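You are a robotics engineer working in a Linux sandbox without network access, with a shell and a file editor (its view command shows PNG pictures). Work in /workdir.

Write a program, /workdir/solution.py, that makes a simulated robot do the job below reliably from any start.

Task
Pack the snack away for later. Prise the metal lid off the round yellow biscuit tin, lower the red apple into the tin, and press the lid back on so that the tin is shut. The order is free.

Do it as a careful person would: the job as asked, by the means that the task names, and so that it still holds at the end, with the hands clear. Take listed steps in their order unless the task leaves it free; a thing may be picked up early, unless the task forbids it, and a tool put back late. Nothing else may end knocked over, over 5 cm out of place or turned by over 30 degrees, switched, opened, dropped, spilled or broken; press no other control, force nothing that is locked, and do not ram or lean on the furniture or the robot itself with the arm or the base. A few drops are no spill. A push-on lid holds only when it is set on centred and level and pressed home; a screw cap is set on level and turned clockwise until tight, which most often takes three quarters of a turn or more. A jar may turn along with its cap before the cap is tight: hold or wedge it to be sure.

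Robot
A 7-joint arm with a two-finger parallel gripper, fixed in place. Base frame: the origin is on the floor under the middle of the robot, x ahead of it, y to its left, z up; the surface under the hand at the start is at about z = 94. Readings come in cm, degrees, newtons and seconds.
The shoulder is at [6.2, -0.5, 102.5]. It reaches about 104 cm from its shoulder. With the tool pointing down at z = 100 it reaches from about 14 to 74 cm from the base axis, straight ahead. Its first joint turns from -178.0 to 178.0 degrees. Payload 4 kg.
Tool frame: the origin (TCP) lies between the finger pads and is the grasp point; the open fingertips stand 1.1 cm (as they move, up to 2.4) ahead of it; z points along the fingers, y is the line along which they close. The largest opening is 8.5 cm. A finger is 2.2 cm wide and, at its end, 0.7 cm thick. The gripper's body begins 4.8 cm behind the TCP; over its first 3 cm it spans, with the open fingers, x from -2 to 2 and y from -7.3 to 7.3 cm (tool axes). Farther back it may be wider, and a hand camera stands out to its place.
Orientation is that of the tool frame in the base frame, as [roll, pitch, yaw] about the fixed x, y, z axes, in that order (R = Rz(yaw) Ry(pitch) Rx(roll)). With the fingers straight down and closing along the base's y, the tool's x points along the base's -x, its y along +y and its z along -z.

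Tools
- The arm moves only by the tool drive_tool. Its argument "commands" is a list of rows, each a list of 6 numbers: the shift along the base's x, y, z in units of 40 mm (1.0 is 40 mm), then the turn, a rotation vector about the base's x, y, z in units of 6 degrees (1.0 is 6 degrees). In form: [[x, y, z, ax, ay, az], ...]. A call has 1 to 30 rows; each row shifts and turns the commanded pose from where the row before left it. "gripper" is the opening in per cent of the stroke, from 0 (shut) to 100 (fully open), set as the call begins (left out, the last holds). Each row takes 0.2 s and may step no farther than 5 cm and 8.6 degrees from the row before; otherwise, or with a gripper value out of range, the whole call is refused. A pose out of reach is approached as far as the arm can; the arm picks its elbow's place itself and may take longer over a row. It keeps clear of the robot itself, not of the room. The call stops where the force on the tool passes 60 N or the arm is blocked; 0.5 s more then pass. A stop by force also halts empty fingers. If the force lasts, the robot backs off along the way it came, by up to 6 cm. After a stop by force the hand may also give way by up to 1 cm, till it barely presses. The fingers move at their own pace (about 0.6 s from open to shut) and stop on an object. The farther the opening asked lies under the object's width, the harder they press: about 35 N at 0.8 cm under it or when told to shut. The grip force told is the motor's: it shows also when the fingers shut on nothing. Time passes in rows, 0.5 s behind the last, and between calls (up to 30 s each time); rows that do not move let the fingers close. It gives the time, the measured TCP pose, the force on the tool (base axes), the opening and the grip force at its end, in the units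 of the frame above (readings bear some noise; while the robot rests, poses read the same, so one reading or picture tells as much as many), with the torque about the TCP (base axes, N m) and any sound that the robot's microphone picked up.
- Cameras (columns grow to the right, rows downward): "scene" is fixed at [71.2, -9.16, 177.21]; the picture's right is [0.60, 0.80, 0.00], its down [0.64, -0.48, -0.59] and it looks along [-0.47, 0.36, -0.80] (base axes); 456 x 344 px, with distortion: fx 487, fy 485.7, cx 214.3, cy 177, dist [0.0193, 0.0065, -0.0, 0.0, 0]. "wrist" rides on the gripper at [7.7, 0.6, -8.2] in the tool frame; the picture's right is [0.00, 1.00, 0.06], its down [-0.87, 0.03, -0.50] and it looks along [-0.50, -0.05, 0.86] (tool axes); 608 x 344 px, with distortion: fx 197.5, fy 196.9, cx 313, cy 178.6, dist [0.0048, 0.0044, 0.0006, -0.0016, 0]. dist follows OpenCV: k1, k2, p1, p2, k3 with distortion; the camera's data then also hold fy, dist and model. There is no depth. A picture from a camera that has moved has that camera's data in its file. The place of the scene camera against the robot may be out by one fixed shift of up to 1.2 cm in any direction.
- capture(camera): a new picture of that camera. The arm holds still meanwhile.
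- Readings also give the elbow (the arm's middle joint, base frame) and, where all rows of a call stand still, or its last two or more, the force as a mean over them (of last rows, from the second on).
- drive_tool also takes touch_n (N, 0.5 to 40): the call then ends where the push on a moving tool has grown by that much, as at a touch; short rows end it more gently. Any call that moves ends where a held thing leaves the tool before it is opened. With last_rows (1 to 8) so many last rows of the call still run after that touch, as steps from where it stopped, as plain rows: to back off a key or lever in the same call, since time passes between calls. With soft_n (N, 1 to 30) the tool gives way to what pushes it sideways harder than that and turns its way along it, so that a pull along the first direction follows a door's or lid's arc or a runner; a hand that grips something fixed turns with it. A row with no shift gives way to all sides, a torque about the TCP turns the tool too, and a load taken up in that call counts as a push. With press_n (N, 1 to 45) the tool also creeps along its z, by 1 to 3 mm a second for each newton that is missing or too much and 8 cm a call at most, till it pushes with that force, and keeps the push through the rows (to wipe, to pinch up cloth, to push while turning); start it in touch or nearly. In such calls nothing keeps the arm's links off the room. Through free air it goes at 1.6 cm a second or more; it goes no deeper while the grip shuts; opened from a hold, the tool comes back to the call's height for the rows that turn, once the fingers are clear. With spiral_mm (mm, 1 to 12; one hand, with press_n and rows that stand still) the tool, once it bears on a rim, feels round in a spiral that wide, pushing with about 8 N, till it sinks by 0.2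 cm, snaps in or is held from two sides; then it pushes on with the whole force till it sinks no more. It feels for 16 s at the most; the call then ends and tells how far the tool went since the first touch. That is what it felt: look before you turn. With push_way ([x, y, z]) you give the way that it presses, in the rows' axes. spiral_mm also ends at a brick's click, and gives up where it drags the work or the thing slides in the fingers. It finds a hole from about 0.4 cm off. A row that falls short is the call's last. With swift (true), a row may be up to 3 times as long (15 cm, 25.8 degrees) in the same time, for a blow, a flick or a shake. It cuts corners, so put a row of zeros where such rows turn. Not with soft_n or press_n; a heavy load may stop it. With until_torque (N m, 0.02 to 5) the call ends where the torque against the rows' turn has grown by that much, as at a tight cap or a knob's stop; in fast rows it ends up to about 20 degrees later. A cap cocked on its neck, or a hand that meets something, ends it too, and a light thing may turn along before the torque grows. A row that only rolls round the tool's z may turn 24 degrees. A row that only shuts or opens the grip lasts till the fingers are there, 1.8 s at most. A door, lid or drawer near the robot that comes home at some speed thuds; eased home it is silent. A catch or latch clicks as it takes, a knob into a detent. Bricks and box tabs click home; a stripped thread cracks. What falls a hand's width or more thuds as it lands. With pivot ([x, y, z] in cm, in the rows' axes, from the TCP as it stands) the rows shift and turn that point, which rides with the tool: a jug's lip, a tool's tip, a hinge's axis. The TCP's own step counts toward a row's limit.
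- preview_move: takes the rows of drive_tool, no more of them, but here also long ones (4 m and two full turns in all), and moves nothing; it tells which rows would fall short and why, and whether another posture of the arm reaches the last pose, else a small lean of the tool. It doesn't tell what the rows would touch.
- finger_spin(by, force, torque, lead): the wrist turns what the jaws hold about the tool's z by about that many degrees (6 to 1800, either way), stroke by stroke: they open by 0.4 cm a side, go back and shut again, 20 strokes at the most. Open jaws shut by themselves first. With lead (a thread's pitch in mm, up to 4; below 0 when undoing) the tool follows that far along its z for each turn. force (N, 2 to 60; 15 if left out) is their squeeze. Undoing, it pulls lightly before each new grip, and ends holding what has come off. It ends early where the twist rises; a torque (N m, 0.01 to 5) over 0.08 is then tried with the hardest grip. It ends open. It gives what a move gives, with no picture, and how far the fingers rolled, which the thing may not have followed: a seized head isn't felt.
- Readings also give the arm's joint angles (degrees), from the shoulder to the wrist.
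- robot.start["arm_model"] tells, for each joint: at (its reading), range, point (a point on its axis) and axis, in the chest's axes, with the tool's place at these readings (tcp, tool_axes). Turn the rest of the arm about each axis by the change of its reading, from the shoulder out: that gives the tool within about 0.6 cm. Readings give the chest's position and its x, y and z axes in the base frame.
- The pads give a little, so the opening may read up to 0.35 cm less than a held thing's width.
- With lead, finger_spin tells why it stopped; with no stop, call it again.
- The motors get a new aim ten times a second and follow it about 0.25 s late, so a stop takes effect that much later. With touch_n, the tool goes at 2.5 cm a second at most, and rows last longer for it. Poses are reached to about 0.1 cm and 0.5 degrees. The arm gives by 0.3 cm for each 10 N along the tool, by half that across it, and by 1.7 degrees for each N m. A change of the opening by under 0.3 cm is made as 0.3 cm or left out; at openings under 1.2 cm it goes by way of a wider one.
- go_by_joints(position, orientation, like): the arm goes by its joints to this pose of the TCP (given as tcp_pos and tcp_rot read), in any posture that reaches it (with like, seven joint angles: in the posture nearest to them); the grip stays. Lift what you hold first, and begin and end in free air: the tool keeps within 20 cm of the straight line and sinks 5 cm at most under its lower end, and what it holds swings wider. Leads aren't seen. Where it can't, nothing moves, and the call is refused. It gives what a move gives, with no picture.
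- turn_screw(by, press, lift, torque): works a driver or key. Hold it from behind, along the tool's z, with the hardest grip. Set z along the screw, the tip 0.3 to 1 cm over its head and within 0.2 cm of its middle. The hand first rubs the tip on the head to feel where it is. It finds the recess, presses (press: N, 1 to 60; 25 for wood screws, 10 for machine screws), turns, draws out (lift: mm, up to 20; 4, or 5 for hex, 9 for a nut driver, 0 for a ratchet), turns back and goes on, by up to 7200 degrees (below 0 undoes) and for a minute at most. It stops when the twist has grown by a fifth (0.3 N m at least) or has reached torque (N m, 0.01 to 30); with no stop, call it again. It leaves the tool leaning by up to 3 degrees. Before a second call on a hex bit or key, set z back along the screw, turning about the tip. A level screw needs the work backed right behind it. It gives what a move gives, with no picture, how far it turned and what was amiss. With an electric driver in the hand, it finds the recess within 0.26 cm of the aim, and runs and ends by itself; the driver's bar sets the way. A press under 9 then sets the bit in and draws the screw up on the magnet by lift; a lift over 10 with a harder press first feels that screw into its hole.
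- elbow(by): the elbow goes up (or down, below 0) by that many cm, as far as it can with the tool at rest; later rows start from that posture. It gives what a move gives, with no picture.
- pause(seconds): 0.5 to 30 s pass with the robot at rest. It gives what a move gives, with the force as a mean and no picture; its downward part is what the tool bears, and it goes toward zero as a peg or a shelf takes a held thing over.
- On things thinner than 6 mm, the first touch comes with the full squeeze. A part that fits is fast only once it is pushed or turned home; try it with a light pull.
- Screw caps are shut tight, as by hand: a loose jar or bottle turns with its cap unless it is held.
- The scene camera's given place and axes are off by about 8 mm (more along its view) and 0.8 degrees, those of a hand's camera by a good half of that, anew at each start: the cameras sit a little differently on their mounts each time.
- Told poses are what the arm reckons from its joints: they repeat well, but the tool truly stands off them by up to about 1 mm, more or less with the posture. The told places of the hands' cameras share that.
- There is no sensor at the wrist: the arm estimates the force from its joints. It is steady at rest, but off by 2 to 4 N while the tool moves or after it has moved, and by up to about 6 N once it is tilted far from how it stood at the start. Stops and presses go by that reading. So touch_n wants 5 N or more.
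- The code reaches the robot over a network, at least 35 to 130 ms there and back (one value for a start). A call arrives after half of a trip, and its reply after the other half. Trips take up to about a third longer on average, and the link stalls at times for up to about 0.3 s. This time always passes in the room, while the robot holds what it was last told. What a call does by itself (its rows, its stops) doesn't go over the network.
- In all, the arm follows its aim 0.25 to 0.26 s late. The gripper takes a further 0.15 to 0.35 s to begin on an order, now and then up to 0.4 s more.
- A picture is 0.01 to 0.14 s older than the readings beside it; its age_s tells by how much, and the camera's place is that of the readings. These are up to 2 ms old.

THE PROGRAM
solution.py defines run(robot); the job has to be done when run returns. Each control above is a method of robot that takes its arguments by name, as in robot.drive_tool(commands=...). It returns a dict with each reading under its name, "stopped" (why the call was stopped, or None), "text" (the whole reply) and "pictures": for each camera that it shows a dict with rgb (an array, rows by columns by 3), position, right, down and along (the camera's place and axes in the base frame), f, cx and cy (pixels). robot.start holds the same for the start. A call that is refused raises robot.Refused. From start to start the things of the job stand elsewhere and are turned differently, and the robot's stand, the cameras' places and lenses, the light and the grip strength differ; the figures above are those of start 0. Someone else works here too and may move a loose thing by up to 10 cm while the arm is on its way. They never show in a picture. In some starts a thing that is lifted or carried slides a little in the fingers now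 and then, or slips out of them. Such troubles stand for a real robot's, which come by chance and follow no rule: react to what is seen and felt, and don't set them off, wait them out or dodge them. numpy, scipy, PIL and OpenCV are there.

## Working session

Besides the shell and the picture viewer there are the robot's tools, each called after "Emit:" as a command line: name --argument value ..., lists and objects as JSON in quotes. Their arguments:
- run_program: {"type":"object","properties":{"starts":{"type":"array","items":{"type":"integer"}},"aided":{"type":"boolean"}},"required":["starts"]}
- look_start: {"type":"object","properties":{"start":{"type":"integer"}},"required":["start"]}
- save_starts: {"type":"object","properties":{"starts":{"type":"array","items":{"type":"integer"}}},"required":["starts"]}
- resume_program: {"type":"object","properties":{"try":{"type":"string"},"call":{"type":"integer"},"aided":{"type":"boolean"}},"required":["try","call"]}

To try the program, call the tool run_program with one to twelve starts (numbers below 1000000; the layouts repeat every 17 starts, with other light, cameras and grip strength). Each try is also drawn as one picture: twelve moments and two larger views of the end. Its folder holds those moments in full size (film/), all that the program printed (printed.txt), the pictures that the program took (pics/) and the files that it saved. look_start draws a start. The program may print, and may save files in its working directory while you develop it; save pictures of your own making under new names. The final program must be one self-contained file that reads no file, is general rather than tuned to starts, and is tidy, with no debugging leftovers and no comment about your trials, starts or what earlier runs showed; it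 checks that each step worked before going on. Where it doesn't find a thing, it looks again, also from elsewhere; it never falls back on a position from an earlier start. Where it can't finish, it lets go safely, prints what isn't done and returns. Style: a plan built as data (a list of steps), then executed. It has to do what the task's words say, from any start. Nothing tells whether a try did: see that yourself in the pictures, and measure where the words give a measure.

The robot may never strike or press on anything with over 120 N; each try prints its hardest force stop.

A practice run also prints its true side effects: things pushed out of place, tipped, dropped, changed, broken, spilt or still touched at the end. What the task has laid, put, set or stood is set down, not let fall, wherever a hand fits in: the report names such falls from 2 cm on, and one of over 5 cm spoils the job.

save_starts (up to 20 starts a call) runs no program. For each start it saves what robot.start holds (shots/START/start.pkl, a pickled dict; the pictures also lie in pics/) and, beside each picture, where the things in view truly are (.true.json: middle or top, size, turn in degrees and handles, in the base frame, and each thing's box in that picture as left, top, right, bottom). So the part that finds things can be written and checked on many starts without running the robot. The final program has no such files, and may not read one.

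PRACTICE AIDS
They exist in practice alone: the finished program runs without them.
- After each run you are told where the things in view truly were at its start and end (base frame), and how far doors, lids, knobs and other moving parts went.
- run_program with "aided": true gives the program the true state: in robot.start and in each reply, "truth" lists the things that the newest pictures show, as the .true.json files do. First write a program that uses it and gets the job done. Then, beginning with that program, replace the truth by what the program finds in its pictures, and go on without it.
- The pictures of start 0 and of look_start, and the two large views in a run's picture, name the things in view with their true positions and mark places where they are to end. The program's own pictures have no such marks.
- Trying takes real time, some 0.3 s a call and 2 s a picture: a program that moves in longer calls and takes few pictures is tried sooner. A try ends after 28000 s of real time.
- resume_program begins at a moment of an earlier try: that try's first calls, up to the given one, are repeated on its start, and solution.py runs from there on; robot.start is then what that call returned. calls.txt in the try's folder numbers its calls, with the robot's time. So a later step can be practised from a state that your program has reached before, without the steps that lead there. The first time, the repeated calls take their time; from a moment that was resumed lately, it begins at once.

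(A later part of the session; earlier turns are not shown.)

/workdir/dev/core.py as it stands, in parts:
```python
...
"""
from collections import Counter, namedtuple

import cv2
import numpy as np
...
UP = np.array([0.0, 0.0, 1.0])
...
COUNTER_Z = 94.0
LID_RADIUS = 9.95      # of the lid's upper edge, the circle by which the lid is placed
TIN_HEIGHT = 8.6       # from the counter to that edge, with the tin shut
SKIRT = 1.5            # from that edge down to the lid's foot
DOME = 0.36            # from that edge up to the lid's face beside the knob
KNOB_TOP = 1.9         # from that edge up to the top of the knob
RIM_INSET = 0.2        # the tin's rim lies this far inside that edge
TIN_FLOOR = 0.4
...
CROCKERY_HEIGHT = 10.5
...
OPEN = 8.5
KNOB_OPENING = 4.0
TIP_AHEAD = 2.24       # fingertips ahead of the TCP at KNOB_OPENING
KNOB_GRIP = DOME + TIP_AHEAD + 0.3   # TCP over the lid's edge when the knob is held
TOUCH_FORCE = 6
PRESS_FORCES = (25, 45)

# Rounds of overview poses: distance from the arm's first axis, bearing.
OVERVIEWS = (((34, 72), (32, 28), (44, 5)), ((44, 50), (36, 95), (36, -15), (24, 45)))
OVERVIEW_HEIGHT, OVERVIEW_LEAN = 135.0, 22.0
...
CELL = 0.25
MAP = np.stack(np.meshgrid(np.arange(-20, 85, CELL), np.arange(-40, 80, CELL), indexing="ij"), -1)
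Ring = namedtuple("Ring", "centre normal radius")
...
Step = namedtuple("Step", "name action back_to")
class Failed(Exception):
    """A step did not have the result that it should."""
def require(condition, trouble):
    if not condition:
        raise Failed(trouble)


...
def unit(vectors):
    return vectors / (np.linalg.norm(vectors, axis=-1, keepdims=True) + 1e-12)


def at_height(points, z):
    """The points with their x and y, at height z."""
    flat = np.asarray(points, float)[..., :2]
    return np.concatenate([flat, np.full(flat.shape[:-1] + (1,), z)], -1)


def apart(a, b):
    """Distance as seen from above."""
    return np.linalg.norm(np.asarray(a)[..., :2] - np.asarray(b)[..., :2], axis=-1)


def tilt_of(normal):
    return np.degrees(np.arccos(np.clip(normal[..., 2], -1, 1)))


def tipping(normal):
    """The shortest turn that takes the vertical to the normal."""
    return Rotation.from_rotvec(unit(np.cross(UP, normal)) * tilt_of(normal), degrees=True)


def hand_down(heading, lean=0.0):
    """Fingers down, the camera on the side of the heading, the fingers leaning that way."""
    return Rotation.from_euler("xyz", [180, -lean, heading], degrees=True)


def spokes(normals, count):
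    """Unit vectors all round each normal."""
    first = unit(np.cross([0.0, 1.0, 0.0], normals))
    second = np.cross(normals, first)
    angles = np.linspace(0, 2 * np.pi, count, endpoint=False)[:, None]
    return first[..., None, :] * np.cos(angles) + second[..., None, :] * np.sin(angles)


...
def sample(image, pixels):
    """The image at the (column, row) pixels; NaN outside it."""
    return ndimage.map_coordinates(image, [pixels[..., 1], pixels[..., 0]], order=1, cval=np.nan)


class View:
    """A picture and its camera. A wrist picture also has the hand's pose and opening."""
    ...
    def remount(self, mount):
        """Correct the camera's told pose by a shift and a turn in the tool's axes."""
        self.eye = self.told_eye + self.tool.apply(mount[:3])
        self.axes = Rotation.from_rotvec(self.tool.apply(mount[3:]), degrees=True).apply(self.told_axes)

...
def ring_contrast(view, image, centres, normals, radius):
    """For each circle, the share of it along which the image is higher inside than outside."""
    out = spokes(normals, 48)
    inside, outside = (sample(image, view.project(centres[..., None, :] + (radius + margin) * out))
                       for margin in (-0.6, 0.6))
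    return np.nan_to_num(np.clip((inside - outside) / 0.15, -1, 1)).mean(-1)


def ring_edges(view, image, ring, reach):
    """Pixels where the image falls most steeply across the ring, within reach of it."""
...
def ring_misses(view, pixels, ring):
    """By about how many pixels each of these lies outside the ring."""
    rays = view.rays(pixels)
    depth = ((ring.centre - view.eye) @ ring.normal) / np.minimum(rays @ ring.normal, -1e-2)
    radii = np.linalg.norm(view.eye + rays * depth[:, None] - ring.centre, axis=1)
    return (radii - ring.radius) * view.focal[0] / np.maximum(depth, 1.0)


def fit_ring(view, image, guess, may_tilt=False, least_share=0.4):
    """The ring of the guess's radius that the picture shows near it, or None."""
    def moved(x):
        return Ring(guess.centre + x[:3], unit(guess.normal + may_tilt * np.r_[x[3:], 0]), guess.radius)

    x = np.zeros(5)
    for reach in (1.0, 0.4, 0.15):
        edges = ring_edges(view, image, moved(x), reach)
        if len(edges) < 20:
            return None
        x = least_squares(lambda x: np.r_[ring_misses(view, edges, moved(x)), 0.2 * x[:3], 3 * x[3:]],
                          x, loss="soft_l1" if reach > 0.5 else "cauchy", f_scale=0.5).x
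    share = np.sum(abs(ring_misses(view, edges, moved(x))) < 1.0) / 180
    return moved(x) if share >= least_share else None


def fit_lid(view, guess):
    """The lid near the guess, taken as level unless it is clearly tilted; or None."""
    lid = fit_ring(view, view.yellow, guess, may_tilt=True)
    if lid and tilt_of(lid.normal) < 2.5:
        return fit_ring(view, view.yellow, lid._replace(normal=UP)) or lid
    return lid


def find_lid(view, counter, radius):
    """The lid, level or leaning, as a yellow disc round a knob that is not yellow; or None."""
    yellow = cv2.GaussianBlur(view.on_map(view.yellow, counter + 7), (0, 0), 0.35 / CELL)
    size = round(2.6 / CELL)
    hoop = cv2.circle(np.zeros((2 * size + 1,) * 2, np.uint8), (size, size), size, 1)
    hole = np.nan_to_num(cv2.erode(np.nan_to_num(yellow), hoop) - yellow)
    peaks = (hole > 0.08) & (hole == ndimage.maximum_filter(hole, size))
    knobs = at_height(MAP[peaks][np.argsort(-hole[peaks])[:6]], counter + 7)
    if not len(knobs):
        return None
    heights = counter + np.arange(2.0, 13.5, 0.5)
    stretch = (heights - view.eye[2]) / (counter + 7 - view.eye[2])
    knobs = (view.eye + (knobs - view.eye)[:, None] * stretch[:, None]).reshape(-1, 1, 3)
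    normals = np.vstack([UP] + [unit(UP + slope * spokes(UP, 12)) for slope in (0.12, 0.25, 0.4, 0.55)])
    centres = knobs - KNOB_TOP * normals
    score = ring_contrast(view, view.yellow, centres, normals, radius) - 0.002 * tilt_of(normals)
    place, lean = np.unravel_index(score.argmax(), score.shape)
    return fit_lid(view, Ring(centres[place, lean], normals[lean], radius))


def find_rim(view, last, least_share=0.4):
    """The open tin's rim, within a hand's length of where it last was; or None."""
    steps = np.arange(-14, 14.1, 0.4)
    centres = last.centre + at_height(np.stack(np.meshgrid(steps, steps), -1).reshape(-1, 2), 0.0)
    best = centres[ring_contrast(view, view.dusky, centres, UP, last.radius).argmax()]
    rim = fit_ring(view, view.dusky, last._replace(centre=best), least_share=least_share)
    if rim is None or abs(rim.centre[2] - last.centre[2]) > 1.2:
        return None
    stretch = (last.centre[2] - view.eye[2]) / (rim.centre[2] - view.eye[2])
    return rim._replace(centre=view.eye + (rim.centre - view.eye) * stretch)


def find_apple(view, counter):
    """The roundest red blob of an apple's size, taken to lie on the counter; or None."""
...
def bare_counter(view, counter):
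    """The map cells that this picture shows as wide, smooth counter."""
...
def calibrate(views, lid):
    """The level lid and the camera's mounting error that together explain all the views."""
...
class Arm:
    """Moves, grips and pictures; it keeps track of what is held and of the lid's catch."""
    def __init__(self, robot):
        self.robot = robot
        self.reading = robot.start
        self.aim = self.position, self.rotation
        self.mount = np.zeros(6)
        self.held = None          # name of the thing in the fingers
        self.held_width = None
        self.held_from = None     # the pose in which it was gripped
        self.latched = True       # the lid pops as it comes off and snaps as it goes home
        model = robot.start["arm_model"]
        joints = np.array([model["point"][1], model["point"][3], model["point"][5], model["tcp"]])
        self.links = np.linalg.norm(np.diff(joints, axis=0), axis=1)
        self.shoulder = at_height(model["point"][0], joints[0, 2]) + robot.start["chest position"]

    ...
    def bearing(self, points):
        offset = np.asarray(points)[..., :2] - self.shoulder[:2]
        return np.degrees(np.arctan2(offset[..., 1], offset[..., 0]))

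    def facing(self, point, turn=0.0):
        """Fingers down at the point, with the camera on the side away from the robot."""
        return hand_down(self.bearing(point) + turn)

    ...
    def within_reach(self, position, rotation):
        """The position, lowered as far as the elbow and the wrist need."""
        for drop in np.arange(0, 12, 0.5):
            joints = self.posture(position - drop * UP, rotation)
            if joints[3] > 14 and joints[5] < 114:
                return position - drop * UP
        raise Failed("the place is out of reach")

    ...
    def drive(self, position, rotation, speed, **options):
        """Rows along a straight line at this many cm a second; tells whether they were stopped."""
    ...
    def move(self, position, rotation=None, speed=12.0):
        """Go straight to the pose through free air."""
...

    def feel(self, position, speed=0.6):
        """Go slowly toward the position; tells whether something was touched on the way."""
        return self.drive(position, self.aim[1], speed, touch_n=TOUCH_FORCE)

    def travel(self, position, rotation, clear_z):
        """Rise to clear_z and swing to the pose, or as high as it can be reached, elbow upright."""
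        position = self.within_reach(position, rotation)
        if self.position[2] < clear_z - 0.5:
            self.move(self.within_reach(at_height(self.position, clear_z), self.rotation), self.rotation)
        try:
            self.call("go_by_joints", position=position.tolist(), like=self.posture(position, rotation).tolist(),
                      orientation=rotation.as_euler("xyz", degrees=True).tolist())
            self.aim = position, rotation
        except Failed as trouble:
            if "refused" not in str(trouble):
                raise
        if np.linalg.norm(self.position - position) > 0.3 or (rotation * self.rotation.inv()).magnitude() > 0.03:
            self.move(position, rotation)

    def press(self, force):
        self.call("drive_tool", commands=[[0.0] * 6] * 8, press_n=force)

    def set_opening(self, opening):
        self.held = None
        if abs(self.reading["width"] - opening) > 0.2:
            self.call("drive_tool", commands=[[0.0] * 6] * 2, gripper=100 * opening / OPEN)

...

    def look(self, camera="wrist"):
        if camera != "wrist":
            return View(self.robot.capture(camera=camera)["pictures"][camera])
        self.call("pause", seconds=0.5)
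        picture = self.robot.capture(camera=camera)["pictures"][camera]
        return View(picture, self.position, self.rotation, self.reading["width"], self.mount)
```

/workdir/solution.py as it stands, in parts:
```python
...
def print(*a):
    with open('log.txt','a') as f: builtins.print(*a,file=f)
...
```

View /workdir/dev/g.png

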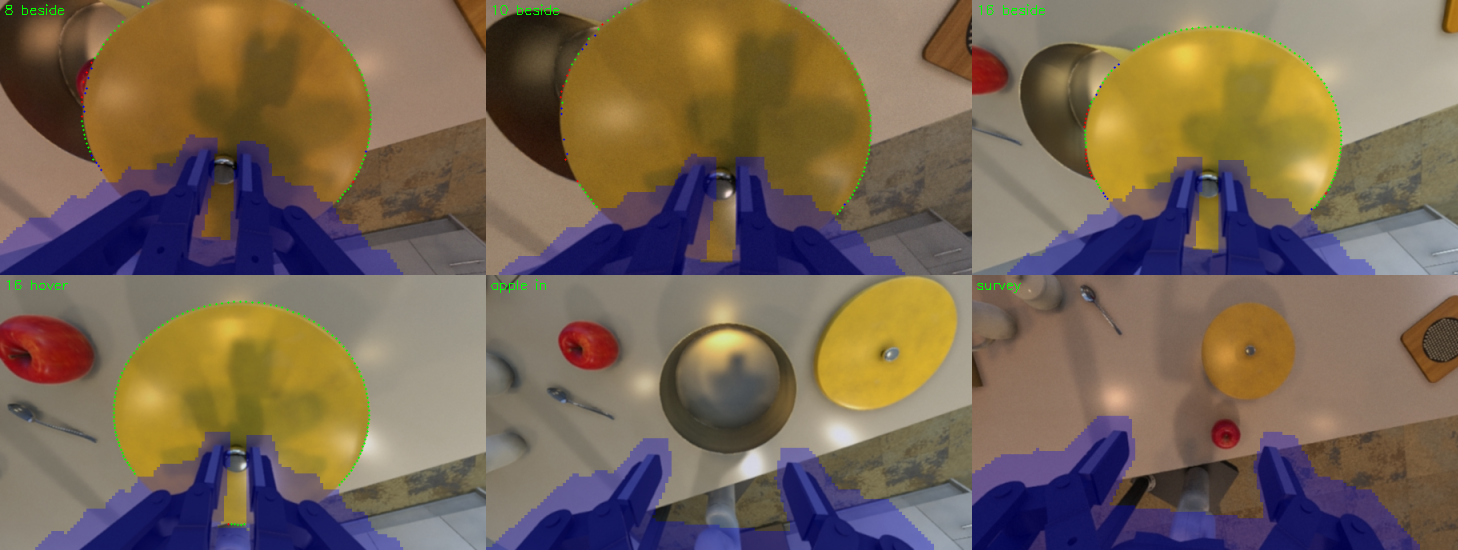

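```bash
cd /workdir; python3 - <<'E'
s=open('dev/core.py').read()
a=s.index("def fit_lid("); b=s.index("def find_lid(")
s=s[:a]+'''def fit_lid(view, guess):
    """The lid near the guess, taken as level unless it is clearly tilted; or None."""
    lid = fit_ring(view, view.yellow, guess, may_tilt=True)
    if lid is None:
        return None
    level = fit_ring(view, view.yellow, lid._replace(normal=UP))
    if level is None:
        return lid
    misfit = np.percentile(abs(ring_misses(view, ring_edges(view, view.yellow, lid, 0.15), level)), 75)
    return level if misfit < 0.4 or tilt_of(lid.normal) < 2.5 else lid


'''+s[b:]
s=s.replace("may_tilt=False, least_share=0.4)","may_tilt=False, least_share=0.3)")
a=s.index("    def feel("); b=s.index("    def travel(")
s=s[:a]+'''    def feel(self, position, speed):
        """Go toward the position; tells whether something was met twice at the same place."""
        met = None
        for _ in range(6):
            if not self.drive(position, self.aim[1], speed if met is None else 0.6, touch_n=TOUCH_FORCE):
                return False
            if met is not None and np.linalg.norm(self.position - met) < 0.2:
                break
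            met = self.position
        return True

    def land(self, rest):
        """Go down until something bears; tells how far above the rest position that was."""
        if self.position[2] < rest[2] + 1.5 or not self.feel(rest + 1.2 * UP, 2.4):
            require(self.feel(rest - 1.5 * UP, 0.6), "nothing was there to touch")
        return self.position[2] - rest[2]

    def rise(self, z, speed=8.0):
        if self.position[2] < z - 0.5:
            self.move(self.within_reach(at_height(self.position, z), self.aim[1]), speed=speed)

'''+s[b:]
s=s.replace('''        if self.position[2] < clear_z - 0.5:
            self.move(self.within_reach(at_height(self.position, clear_z), self.rotation), self.rotation)
''','''        self.rise(clear_z)
''')
s+='''

# ---------------------------------------------------------------- the job

class Job:
    """What is known of the things, and the steps that act on them."""

    def __init__(self, robot):
        self.arm = Arm(robot)
        self.counter = COUNTER_Z
        self.overviews = []
        self.bare = None          # map cells of empty counter
        self.lid = self.rim = self.apple = None
        self.shut_z = None        # height of the lid's edge on the shut tin
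        self.apple_packed = False

    @property
    def clear_z(self):
        """A TCP height at which the hand and its load pass over the tin and the crockery."""
        return self.counter + CROCKERY_HEIGHT + 7.5

    def in_tin(self, apple):
        return apple is not None and apart(apple.centre, self.rim.centre) < self.rim.radius - 1

    # -------- looking

    def overview(self, distance, bearing):
        place = self.arm.shoulder + hand_down(bearing).apply([distance, 0, 0])
        self.arm.travel(at_height(place, OVERVIEW_HEIGHT), hand_down(bearing, OVERVIEW_LEAN), self.clear_z)
        return self.arm.look()

    def search(self, name, finder):
        for pose in OVERVIEWS + MORE_OVERVIEWS:
            found = finder(self.overview(*pose))
            if found:
                return found
        raise Failed(f"the {name} is nowhere to be seen")

    def hover(self, name, finder, last, height):
        """Follow a thing until it is seen right under the hand, from this height over it."""
        for _ in range(5):
            self.arm.travel(last.centre + height * UP, self.arm.facing(last.centre), self.clear_z)
            found = finder(self.arm.look())
            if found and apart(found.centre, last.centre) < 1.5:
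                return found
            last = found or self.search(name, finder)
        raise Failed(f"the {name} is not where it was seen")

    def hover_over_lid(self):
        self.lid = self.hover("lid", lambda view: find_lid(view, self.counter, self.lid.radius), self.lid, 16)

    def hover_over_tin(self):
        self.rim = self.hover("tin", lambda view: find_rim(view, self.rim), self.rim, 15)

    def hover_over_apple(self):
        self.apple = self.hover("apple", lambda view: find_apple(view, self.counter), self.apple, 20)

    def held_lid(self):
        """The lid as it now sits in the fingers."""
        view, back = self.arm.look(), self.arm.rotation.apply(-UP)
        knob = self.arm.position - (KNOB_GRIP - KNOB_TOP) * back
        lid = lid_under(view, knob + np.arange(-1.2, 0.5, 0.4)[:, None] * back, self.lid.radius)
        require(lid and np.linalg.norm(lid.centre - knob) < 4, "the lid is not seen in the hand")
        return lid

    # -------- choosing

    def parking_spot(self):
        """The middle of a patch of bare counter that takes the lid, in easy reach."""
        free = self.bare & (apart(MAP, self.rim.centre) > self.lid.radius)
        if not self.apple_packed:
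            free &= apart(MAP, self.apple.centre) > self.apple.radius + 1
        margin = ndimage.distance_transform_edt(free) * CELL - self.lid.radius
        distance = apart(MAP, self.arm.shoulder)
        usable = (margin > -0.5) & (distance > 23) & (distance < 58) & (abs(self.arm.bearing(MAP)) < 100)
        if not usable.any():
            return None
        merit = np.minimum(margin, 4) - 0.02 * apart(MAP, self.rim.centre) - 0.15 * np.maximum(distance - 50, 0)
        return MAP[usable][merit[usable].argmax()]

    def apple_grip(self):
        """The turn of the hand that keeps its fingers and its camera clear of other things."""
        outline = [(x, y, 0) for x in (-2, 2) for y in (-7.5, -5.5, 5.5, 7.5)] + [(10, y, 0) for y in (-4, 0, 4)]

        def crowding(turn):
            points = self.apple.centre + self.arm.facing(self.apple.centre, turn).apply(outline)
            to_tin = apart(points, self.rim.centre) - self.rim.radius
            bare = sample(self.bare.astype(np.float32), ((points[:, :2] - MAP[0, 0]) / CELL)[:, ::-1])
            return np.sum(np.clip(3 - to_tin, 0, 4) ** 2) - 0.5 * np.nansum(bare) + abs(turn) / 100

        return self.arm.facing(self.apple.centre, min(range(-150, 151, 15), key=crowding))

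    # -------- handling the lid

    def reach_knob(self):
        """Bring the open fingers down on both sides of the knob."""
        arm = self.arm
        self.hover_over_lid()
        arm.set_opening(KNOB_OPENING)
        rotation = tipping(self.lid.normal) * arm.facing(self.lid.centre)
        arm.move(self.lid.centre + (KNOB_GRIP + 3.5) * self.lid.normal, rotation)
        lid = fit_lid(arm.look(), self.lid)
        require(lid and apart(lid.centre, self.lid.centre) < 1.0, "the lid has moved")
        self.lid = lid
        arm.move(lid.centre + (KNOB_GRIP + 2.5) * lid.normal, tipping(lid.normal) * arm.facing(lid.centre))
        if tilt_of(lid.normal) > 1:
            arm.feel(lid.centre + KNOB_GRIP * lid.normal, 1.5)
        else:
            require(arm.land(lid.centre + LID_TOUCH * UP) < 1.2, "the fingers did not get round the knob")

    def lid_rest(self, centre):
        """Level the held lid over the place; gives the TCP position that lays it there."""
        lid = self.held_lid()
        righting = tipping(lid.normal).inv()
        rest = centre + righting.apply(self.arm.position - lid.centre)
        self.arm.move(at_height(rest, self.arm.position[2] - 0.5), righting * self.arm.aim[1], speed=3)
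        return rest

    # -------- steps

    def find_things(self):
        self.arm.set_opening(OPEN)
        self.overviews = [self.overview(*pose) for pose in OVERVIEWS]

        def find(name, finder):
            return next(filter(None, map(finder, reversed(self.overviews))), None) or self.search(name, finder)

        self.lid = find("tin", lambda view: find_lid(view, self.counter, LID_RADIUS))
        self.apple = find("apple", lambda view: find_apple(view, self.counter))

    def measure_tin(self):
        """Views of the lid from all sides, and a touch, also tell how the camera is mounted."""
        arm = self.arm
        arm.set_opening(OPEN)
        self.hover_over_lid()
        centre = self.lid.centre
        views = [self.overview(min(apart(centre, arm.shoulder) - 5, 46), arm.bearing(centre))]
        for turn, height in ((-85, 13), (85, 9.5), (0, 16)):
            arm.travel(centre + height * UP, arm.facing(centre, turn), self.clear_z)
            views.append(arm.look())
        self.lid, arm.mount = calibrate(views, self.lid._replace(normal=UP))
        self.reach_knob()
        lid = fit_lid(arm.look(), self.lid)
        require(lid and apart(lid.centre, arm.position) < 0.6, "the tin has moved")

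        self.shut_z = arm.position[2] - LID_TOUCH
        arm.mount[2] += self.lid.centre[2] - self.shut_z
        self.lid = lid._replace(centre=at_height(lid.centre, self.shut_z))
        self.rim = Ring(self.lid.centre - 0.1 * UP, UP, lid.radius - RIM_INSET)
        self.counter = self.shut_z - TIN_HEIGHT * lid.radius / LID_RADIUS
        for view in self.overviews:
            view.remount(arm.mount)
        self.bare = np.any([bare_counter(view, self.counter) for view in self.overviews], 0)

    def find_room(self):
        for pose in MORE_OVERVIEWS + OVERVIEWS:
            if self.parking_spot() is not None:
                return
            self.bare |= bare_counter(self.overview(*pose), self.counter)
        raise Failed("there is no room for the lid on the counter")

    def take_lid(self):
        arm = self.arm
        if arm.held == "lid":
            return
        at_knob = np.linalg.norm(arm.position - self.lid.centre - LID_TOUCH * UP) < 0.3
        if not at_knob:
            self.reach_knob()
        if tilt_of(self.lid.normal) < 1:
            arm.move(at_height(self.lid.centre, arm.position[2] + KNOB_GRIP - LID_TOUCH))
        arm.grip("lid", 1.4, 3.0)

    def prise_lid(self):
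        """Pull at the knob; if the lid sticks, push it home again and lever one side up."""
        arm = self.arm
        grip, rotation = arm.position, arm.aim[1]
        for angle in (0, 3, -3, 6, -6):
            if not arm.latched:
                break
            lever = Rotation.from_rotvec(rotation.apply([angle, 0, 0]), degrees=True)
            arm.move(grip + max(0.6, self.lid.radius * np.radians(abs(angle))) * UP, lever * rotation,
                     speed=6 if angle else 1.5)
            if arm.latched:
                arm.move(grip, rotation, speed=2)
                arm.press(PRESS_FORCES[0])
        require(not arm.latched, "the lid sticks to the tin")
        arm.rise(self.shut_z + KNOB_GRIP + SKIRT + 1, speed=2.5)
        arm.rise(self.clear_z)
        self.held_lid()

    def park_lid(self):
        arm = self.arm
        spot = self.parking_spot()
        require(spot is not None, "there is no room for the lid on the counter")
        centre = at_height(spot, self.counter + SKIRT)
        arm.travel(at_height(spot, self.clear_z), arm.facing(spot), self.clear_z)
        if arm.land(self.lid_rest(centre)) > 0.9:
            self.bare &= apart(MAP, spot) > 3
            raise Failed("something lies under the lid")
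        arm.set_opening(KNOB_OPENING)
        self.lid = self.lid._replace(centre=centre, normal=UP)
        arm.rise(self.clear_z)

    def take_apple(self):
        arm = self.arm
        if self.apple_packed or arm.held == "apple":
            return
        arm.set_opening(OPEN)
        self.hover_over_apple()
        if self.in_tin(self.apple):
            self.apple_packed = True
            return
        rotation = self.apple_grip()
        arm.travel(at_height(self.apple.centre, self.clear_z), rotation, self.clear_z)
        arm.move(at_height(self.apple.centre, self.counter + CROCKERY_HEIGHT + 1.5))
        apple = find_apple(arm.look(), self.counter)
        require(apple and apart(apple.centre, self.apple.centre) < 1.5, "the apple has moved")
        self.apple = apple
        arm.move(apple.centre + (apple.radius + 2.5) * UP)
        require(not arm.feel(at_height(apple.centre, self.counter + APPLE_GRIP), 2.4),
                "the fingers did not get round the apple")
        arm.grip("apple", 1.6 * apple.radius, OPEN - 0.1)
        arm.rise(self.clear_z)

    def lower_apple(self):
        arm = self.arm
        if self.apple_packed:
            return
        self.hover_over_tin()
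        arm.move(self.rim.centre + (APPLE_GRIP + 3.5) * UP)
        require(arm.land(at_height(self.rim.centre, self.counter + TIN_FLOOR + APPLE_GRIP)) < 2.8,
                "the apple did not reach the bottom of the tin")
        arm.set_opening(OPEN)
        self.apple = self.apple._replace(centre=at_height(self.rim.centre, self.apple.centre[2]))
        arm.rise(self.clear_z)

    def check_tin(self):
        self.arm.set_opening(OPEN)
        self.hover_over_tin()
        self.apple_packed = self.in_tin(find_apple(self.arm.view, self.counter + TIN_FLOOR))
        require(self.apple_packed, "the apple is not seen in the tin")

    def seat_lid(self):
        arm = self.arm
        centre, rotation = at_height(self.rim.centre, self.shut_z), arm.facing(self.rim.centre)
        side = np.sign(rotation.inv().apply(arm.position - centre)[1]) or 1
        arm.travel(centre + rotation.apply([5, 13 * side, -11.5]), rotation, self.clear_z)
        rim = find_rim(arm.look(), self.rim, least_share=0.2)
        require(rim is None or apart(rim.centre, centre) < 1.5, "the tin has moved")
        arm.travel(at_height(centre, self.clear_z), rotation, self.clear_z)
        arm.move(centre + (KNOB_GRIP + SKIRT + 3) * UP)
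        rest = self.lid_rest(centre)
        for _ in range(3):
            if arm.land(rest) < 0.5 or arm.latched:
                self.lid = self.lid._replace(centre=centre, normal=UP)
                return
            # The skirt has caught on the rim: ease the lid toward the side that stands high.
            lid = self.held_lid()
            if not 1 < tilt_of(lid.normal) < 8:
                break
            rest = rest - 0.3 * unit(at_height(lid.normal, 0.0))
            arm.move(at_height(rest, arm.position[2] + 0.25), speed=1)
        raise Failed("the lid does not go over the rim")

    def press_lid(self):
        """Let go of the knob and press with the fingertips on both sides of it."""
        arm = self.arm
        arm.set_opening(KNOB_OPENING)
        require(arm.land(at_height(arm.position, self.shut_z + LID_TOUCH)) < 0.45, "the lid sits askew")
        for force in PRESS_FORCES:
            arm.press(force)
            if arm.latched:
                break
        proud = arm.position[2] - LID_TOUCH - self.shut_z
        arm.rise(self.clear_z)
        require(arm.latched and proud < 0.3, "the lid did not snap home")

    def check_shut(self):
        self.arm.set_opening(OPEN)
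        self.hover_over_lid()
        level = tilt_of(self.lid.normal) < 3 and abs(self.lid.centre[2] - self.shut_z) < 0.5
        require(level and self.arm.latched, "the lid is not home")

    def let_go(self):
        """Put what is held back where it was taken from, and take the hand away."""
        arm = self.arm
        if arm.held:
            position, rotation = arm.held_from
            with suppress(Failed):
                arm.travel(at_height(position, self.clear_z), rotation, self.clear_z)
            with suppress(Failed):
                arm.land(at_height(arm.position, self.counter + APPLE_GRIP + 1))
        with suppress(Failed):
            arm.set_opening(OPEN)
            arm.rise(self.clear_z)


PLAN = [
    Step("find the tin and the apple", Job.find_things, "find the tin and the apple"),
    Step("measure the tin", Job.measure_tin, "find the tin and the apple"),
    Step("find room for the lid", Job.find_room, "find room for the lid"),
    Step("grip the lid by its knob", Job.take_lid, "grip the lid by its knob"),
    Step("prise the lid off", Job.prise_lid, "grip the lid by its knob"),
    Step("set the lid down", Job.park_lid, "grip the lid by its knob"),
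    Step("pick up the apple", Job.take_apple, "pick up the apple"),
    Step("lower the apple into the tin", Job.lower_apple, "pick up the apple"),
    Step("see that the apple is in the tin", Job.check_tin, "pick up the apple"),
    Step("pick up the lid", Job.take_lid, "pick up the lid"),
    Step("set the lid on the tin", Job.seat_lid, "grip the lid by its knob"),
    Step("press the lid home", Job.press_lid, "grip the lid by its knob"),
    Step("see that the tin is shut", Job.check_shut, "grip the lid by its knob"),
]
TRIES_PER_STEP = 5


def run(robot):
    job, names, failures = Job(robot), [step.name for step in PLAN], Counter()
    index = 0
    while index < len(PLAN):
        step = PLAN[index]
        try:
            step.action(job)
            index += 1
        except Failed as trouble:
            print(f"Could not {step.name}: {trouble}.")
            failures[step.name] += 1
            if failures[step.name] == TRIES_PER_STEP:
                job.let_go()
                print("Not done: " + "; ".join(names[index:]) + ".")
                return
            with suppress(Failed):
                job.arm.rise(job.clear_z, speed=4)
            index = names.index(step.back_to)
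    print("The apple is in the tin and the lid is pressed home.")
'''
s=s.replace("from collections import Counter, namedtuple\n","from collections import Counter, namedtuple\nfrom contextlib import suppress\n")
s=s.replace('''KNOB_GRIP = DOME + TIP_AHEAD + 0.3   # TCP over the lid's edge when the knob is held
''','''LID_TOUCH = DOME + TIP_AHEAD   # TCP over the lid's edge when the fingertips touch the lid
KNOB_GRIP = LID_TOUCH + 0.3    # the same when the knob is held
APPLE_GRIP = 3.3       # TCP over the counter when the apple is gripped
''')
s=s.replace('''# Rounds of overview poses: distance from the arm's first axis, bearing.
OVERVIEWS = (((34, 72), (32, 28), (44, 5)), ((44, 50), (36, 95), (36, -15), (24, 45)))''','''# Places to look down from: distance from the arm's first axis, and bearing.
OVERVIEWS = [(34, 72), (32, 28), (44, 5)]
MORE_OVERVIEWS = [(44, 50), (36, 95), (24, 45), (36, -15)]''')
s=s.replace('''    def look(self, camera="wrist"):
        if camera != "wrist":
            return View(self.robot.capture(camera=camera)["pictures"][camera])
        self.call("pause", seconds=0.5)
        picture = self.robot.capture(camera=camera)["pictures"][camera]
        return View(picture, self.position, self.rotation, self.reading["width"], self.mount)
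''','''    def look(self):
        self.call("pause", seconds=0.5)
        picture = self.robot.capture(camera="wrist")["pictures"]["wrist"]
        self.view = View(picture, self.position, self.rotation, self.reading["width"], self.mount)
        return self.view
''').replace("        self.held = None          # name","        self.view = None          # the latest picture\n        self.held = None          # name")
a=s.index("    knobs = (view.eye + (knobs"); b=s.index("def find_rim(")
s=s[:a]+'''    return lid_under(view, view.eye + (knobs - view.eye)[:, None] * stretch[:, None], radius)


'''+s[b:]
s=s.replace("def find_lid(",'''def lid_under(view, knobs, radius):
    """The lid, level or leaning, whose knob is at one of these places; or None."""
    normals = np.vstack([UP] + [unit(UP + slope * spokes(UP, 12)) for slope in (0.1, 0.2, 0.3, 0.42, 0.55)])
    centres = knobs.reshape(-1, 1, 3) - KNOB_TOP * normals
    score = ring_contrast(view, view.yellow, centres, normals, radius) - 0.003 * tilt_of(normals)
    place, lean = np.unravel_index(score.argmax(), score.shape)
    return fit_lid(view, Ring(centres[place, lean], normals[lean], radius))


def find_lid(''',1).replace('"""The lid, level or leaning, as a yellow disc','"""The lid, as a yellow disc')
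open('dev/core.py','w').write(s)
E
cat > dev/wrap.py <<'E'


# ---- development logging
import pickle as _pk
np.set_printoptions(precision=2, suppress=True, linewidth=200)
def _log(*a):
    with open('log.txt','a') as f: print(*a,file=f)
class _Spy:
    def __init__(s,r): s.r=r; s.start=r.start; s.Refused=r.Refused; s.last=r.start; s.n=0; s.tag=''; s.k=0
    def __getattr__(s,name):
        def call(**kw):
            s.k+=1
            try: r=getattr(s.r,name)(**kw)
            except s.Refused as e:
                _log('  REFUSED',name,kw if name!='drive_tool' else '',e); raise
            if name=='capture':
                s.n+=1; cam=kw['camera']
                _pk.dump(dict(tag=s.tag,pic=r['pictures'][cam],truth=r.get('truth'),last={k:v for k,v in s.last.items() if k!='pictures'}),open(f'cap{s.n:03d}_{cam}.pkl','wb'))
                _log('  CAP',s.n,cam,[(t['name'],t['centre'],t['tilt']) for t in r.get('truth') or [] if t['name'] in('lid','apple','biscuit tin')])
            else:
                s.last=r
                if name!='pause' or r.get('heard'):
                    _log(' ',name[:5],{k:v for k,v in kw.items() if k in('gripper','touch_n','press_n')} or '',r['clock'],r['tcp_pos'],r['tcp_rot'],'F',r['force'],'w',r['width'],r['finger_force'],'j3',r['joint angles'][2],(r['stopped'] or '')[:60],'HEARD '+str(r['heard']) if r.get('heard') else '',[ (k,str(v)[:150]) for k,v in r.items() if 'reach' in k or 'short' in k] or '')
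            return r
        return call
def _traced(f):
    def g(*a,**k):
        r=f(*a,**k); _log('   ->',f.__name__,str(r).replace('array','').replace('np.float64','')); return r
    return g
for _n in ('find_lid','find_rim','find_apple','calibrate'): globals()[_n]=_traced(globals()[_n])
for _n in ('held_lid','parking_spot'): setattr(Job,_n,_traced(getattr(Job,_n)))
Arm.land=_traced(Arm.land)
def _stepped(st):
    def g(job):
        _log('STEP',st.name); job.arm.robot.tag=st.name
        try: st.action(job)
        except Failed as e: _log('FAILED',e); raise
    return st._replace(action=g)
PLAN=[_stepped(s) for s in PLAN]
_run=run
def run(robot): _run(_Spy(robot))
E
cat dev/core.py dev/wrap.py > solution.py; python3 -c "import solution"
```

```text
(no output)
```

Emit:
run_program --starts '[5,11,12]' --aided true

```text
start 5: the program ran to its end; ended at 542 s after 355 calls; force stops 0; side effects: none; picture: runs/007_start5/film.png
truly, at the start (base frame, cm): biscuit tin middle [49.6, 15.4, 99.0], turned -52.0 degrees; apple middle [26.6, 38.8, 98.0], turned 114.0 degrees; lid middle [49.6, 15.4, 103.5], turned -52.0 degrees; teaspoon middle [36.2, 47.1, 95.5], turned 12.0 degrees; sugar bowl lid middle [28.9, 55.9, 102.3], turned -4.0 degrees; sugar bowl middle [28.9, 55.9, 98.0], turned -4.0 degrees
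truly, at the end (base frame, cm): biscuit tin middle [50.3, 15.3, 99.0], turned -52.0 degrees; lid middle [50.3, 15.3, 103.5], turned -51.0 degrees; near cable flap middle [74.5, 37.9, 94.5], turned to -0.0 degrees (shut 0.0, open 100.0); teaspoon middle [36.2, 47.1, 95.5], turned 12.0 degrees
truly, parts that move: near cable flap turns from 0 (shut) to 100 (open) degrees: -0 at the start, -0 to -0 on the way, -0 at the end; far cable flap turns from 0 (shut) to 100 (open) degrees: -0 at the start, -0 to -0 on the way, -0 at the end
Could not press the lid home: the hand did not get there (stopped in row 3: the held thing left the tool; the commanded pose is now the measured one).
Could not press the lid home: the hand did not get there (stopped in row 3: the held thing left the tool; the commanded pose is now the measured one).
Could not press the lid home: the hand did not get there (stopped in row 3: the held thing left the tool; the commanded pose is now the measured one).
Could not press the lid home: the hand did not get there (stopped in row 2: the held thing left the tool; the commanded pose is now the measured one).
Could not press the lid home: the hand did not get there (stopped in row 2: the held thing left the tool; the commanded pose is now the measured one).
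Not done: press the lid home; see that the tin is shut.

start 11: the program ran to its end; ended at 16 s after 20 calls; force stops 0; side effects: none; picture: runs/007_start11/film.png
truly, at the start (base frame, cm): biscuit tin middle [43.3, 20.3, 97.9], turned -51.0 degrees; apple middle [39.3, 47.6, 97.0], turned 56.0 degrees; lid middle [43.3, 20.3, 102.5], turned -51.0 degrees; bamboo trivet middle [70.8, -17.7, 94.1], turned -2.0 degrees
truly, at the end (base frame, cm): biscuit tin middle [43.3, 20.3, 97.9], turned -51.0 degrees; apple middle [39.3, 47.6, 97.0], turned 56.0 degrees; lid middle [43.3, 20.3, 102.5], turned -51.0 degrees
Could not find the tin and the apple: the hand did not get there (out of reach).
Could not find the tin and the apple: the hand did not get there (out of reach).
Could not find the tin and the apple: the hand did not get there (out of reach).
Could not find the tin and the apple: the hand did not get there (out of reach).
Could not find the tin and the apple: the hand did not get there (out of reach).
Not done: find the tin and the apple; measure the tin; find room for the lid; grip the lid by its knob; prise the lid off; set the lid down; pick up the apple; lower the apple into the tin; see that the apple is in the tin; pick up the lid; set the lid on the tin; press the lid home; see that the tin is shut.

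start 12: the program ran to its end; ended at 561 s after 355 calls; force stops 0; side effects: none; picture: runs/007_start12/film.png
truly, at the start (base frame, cm): biscuit tin middle [48.8, 10.3, 98.8], turned -37.0 degrees; apple middle [32.6, 31.1, 97.8], turned -42.0 degrees; lid middle [48.8, 10.3, 103.3], turned -37.0 degrees; teaspoon middle [44.6, 45.1, 95.3], turned 55.0 degrees; sugar bowl lid middle [41.8, 58.6, 102.1], turned -43.0 degrees; sugar bowl middle [41.8, 58.6, 97.8], turned -43.0 degrees; milk jug middle [20.7, 64.7, 99.5], turned 114.0 degrees; blue mug middle [52.7, 59.5, 99.3], turned 116.0 degrees; flask cup middle [48.5, 73.9, 116.8], turned -27.0 degrees
truly, at the end (base frame, cm): biscuit tin middle [49.1, 10.2, 98.8], turned -37.0 degrees; lid middle [49.1, 10.2, 103.3], turned -35.0 degrees; near cable flap middle [77.2, 30.2, 94.3], turned to -0.0 degrees (shut 0.0, open 100.0); teaspoon middle [44.6, 45.1, 95.3], turned 55.0 degrees
truly, parts that move: near cable flap turns from 0 (shut) to 100 (open) degrees: -0 at the start, -0 to -0 on the way, -0 at the end; far cable flap turns from 0 (shut) to 100 (open) degrees: -0 at the start, -0 to -0 on the way, -0 at the end
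Could not press the lid home: the hand did not get there (stopped in row 2: the held thing left the tool; the commanded pose is now the measured one).
Could not press the lid home: the hand did not get there (stopped in row 2: the held thing left the tool; the commanded pose is now the measured one).
Could not press the lid home: the hand did not get there (stopped in row 2: the held thing left the tool; the commanded pose is now the measured one).
Could not press the lid home: the hand did not get there (stopped in row 2: the held thing left the tool; the commanded pose is now the measured one).
Could not press the lid home: the hand did not get there (stopped in row 3: the held thing left the tool; the commanded pose is now the measured one).
Not done: press the lid home; see that the tin is shut.
```

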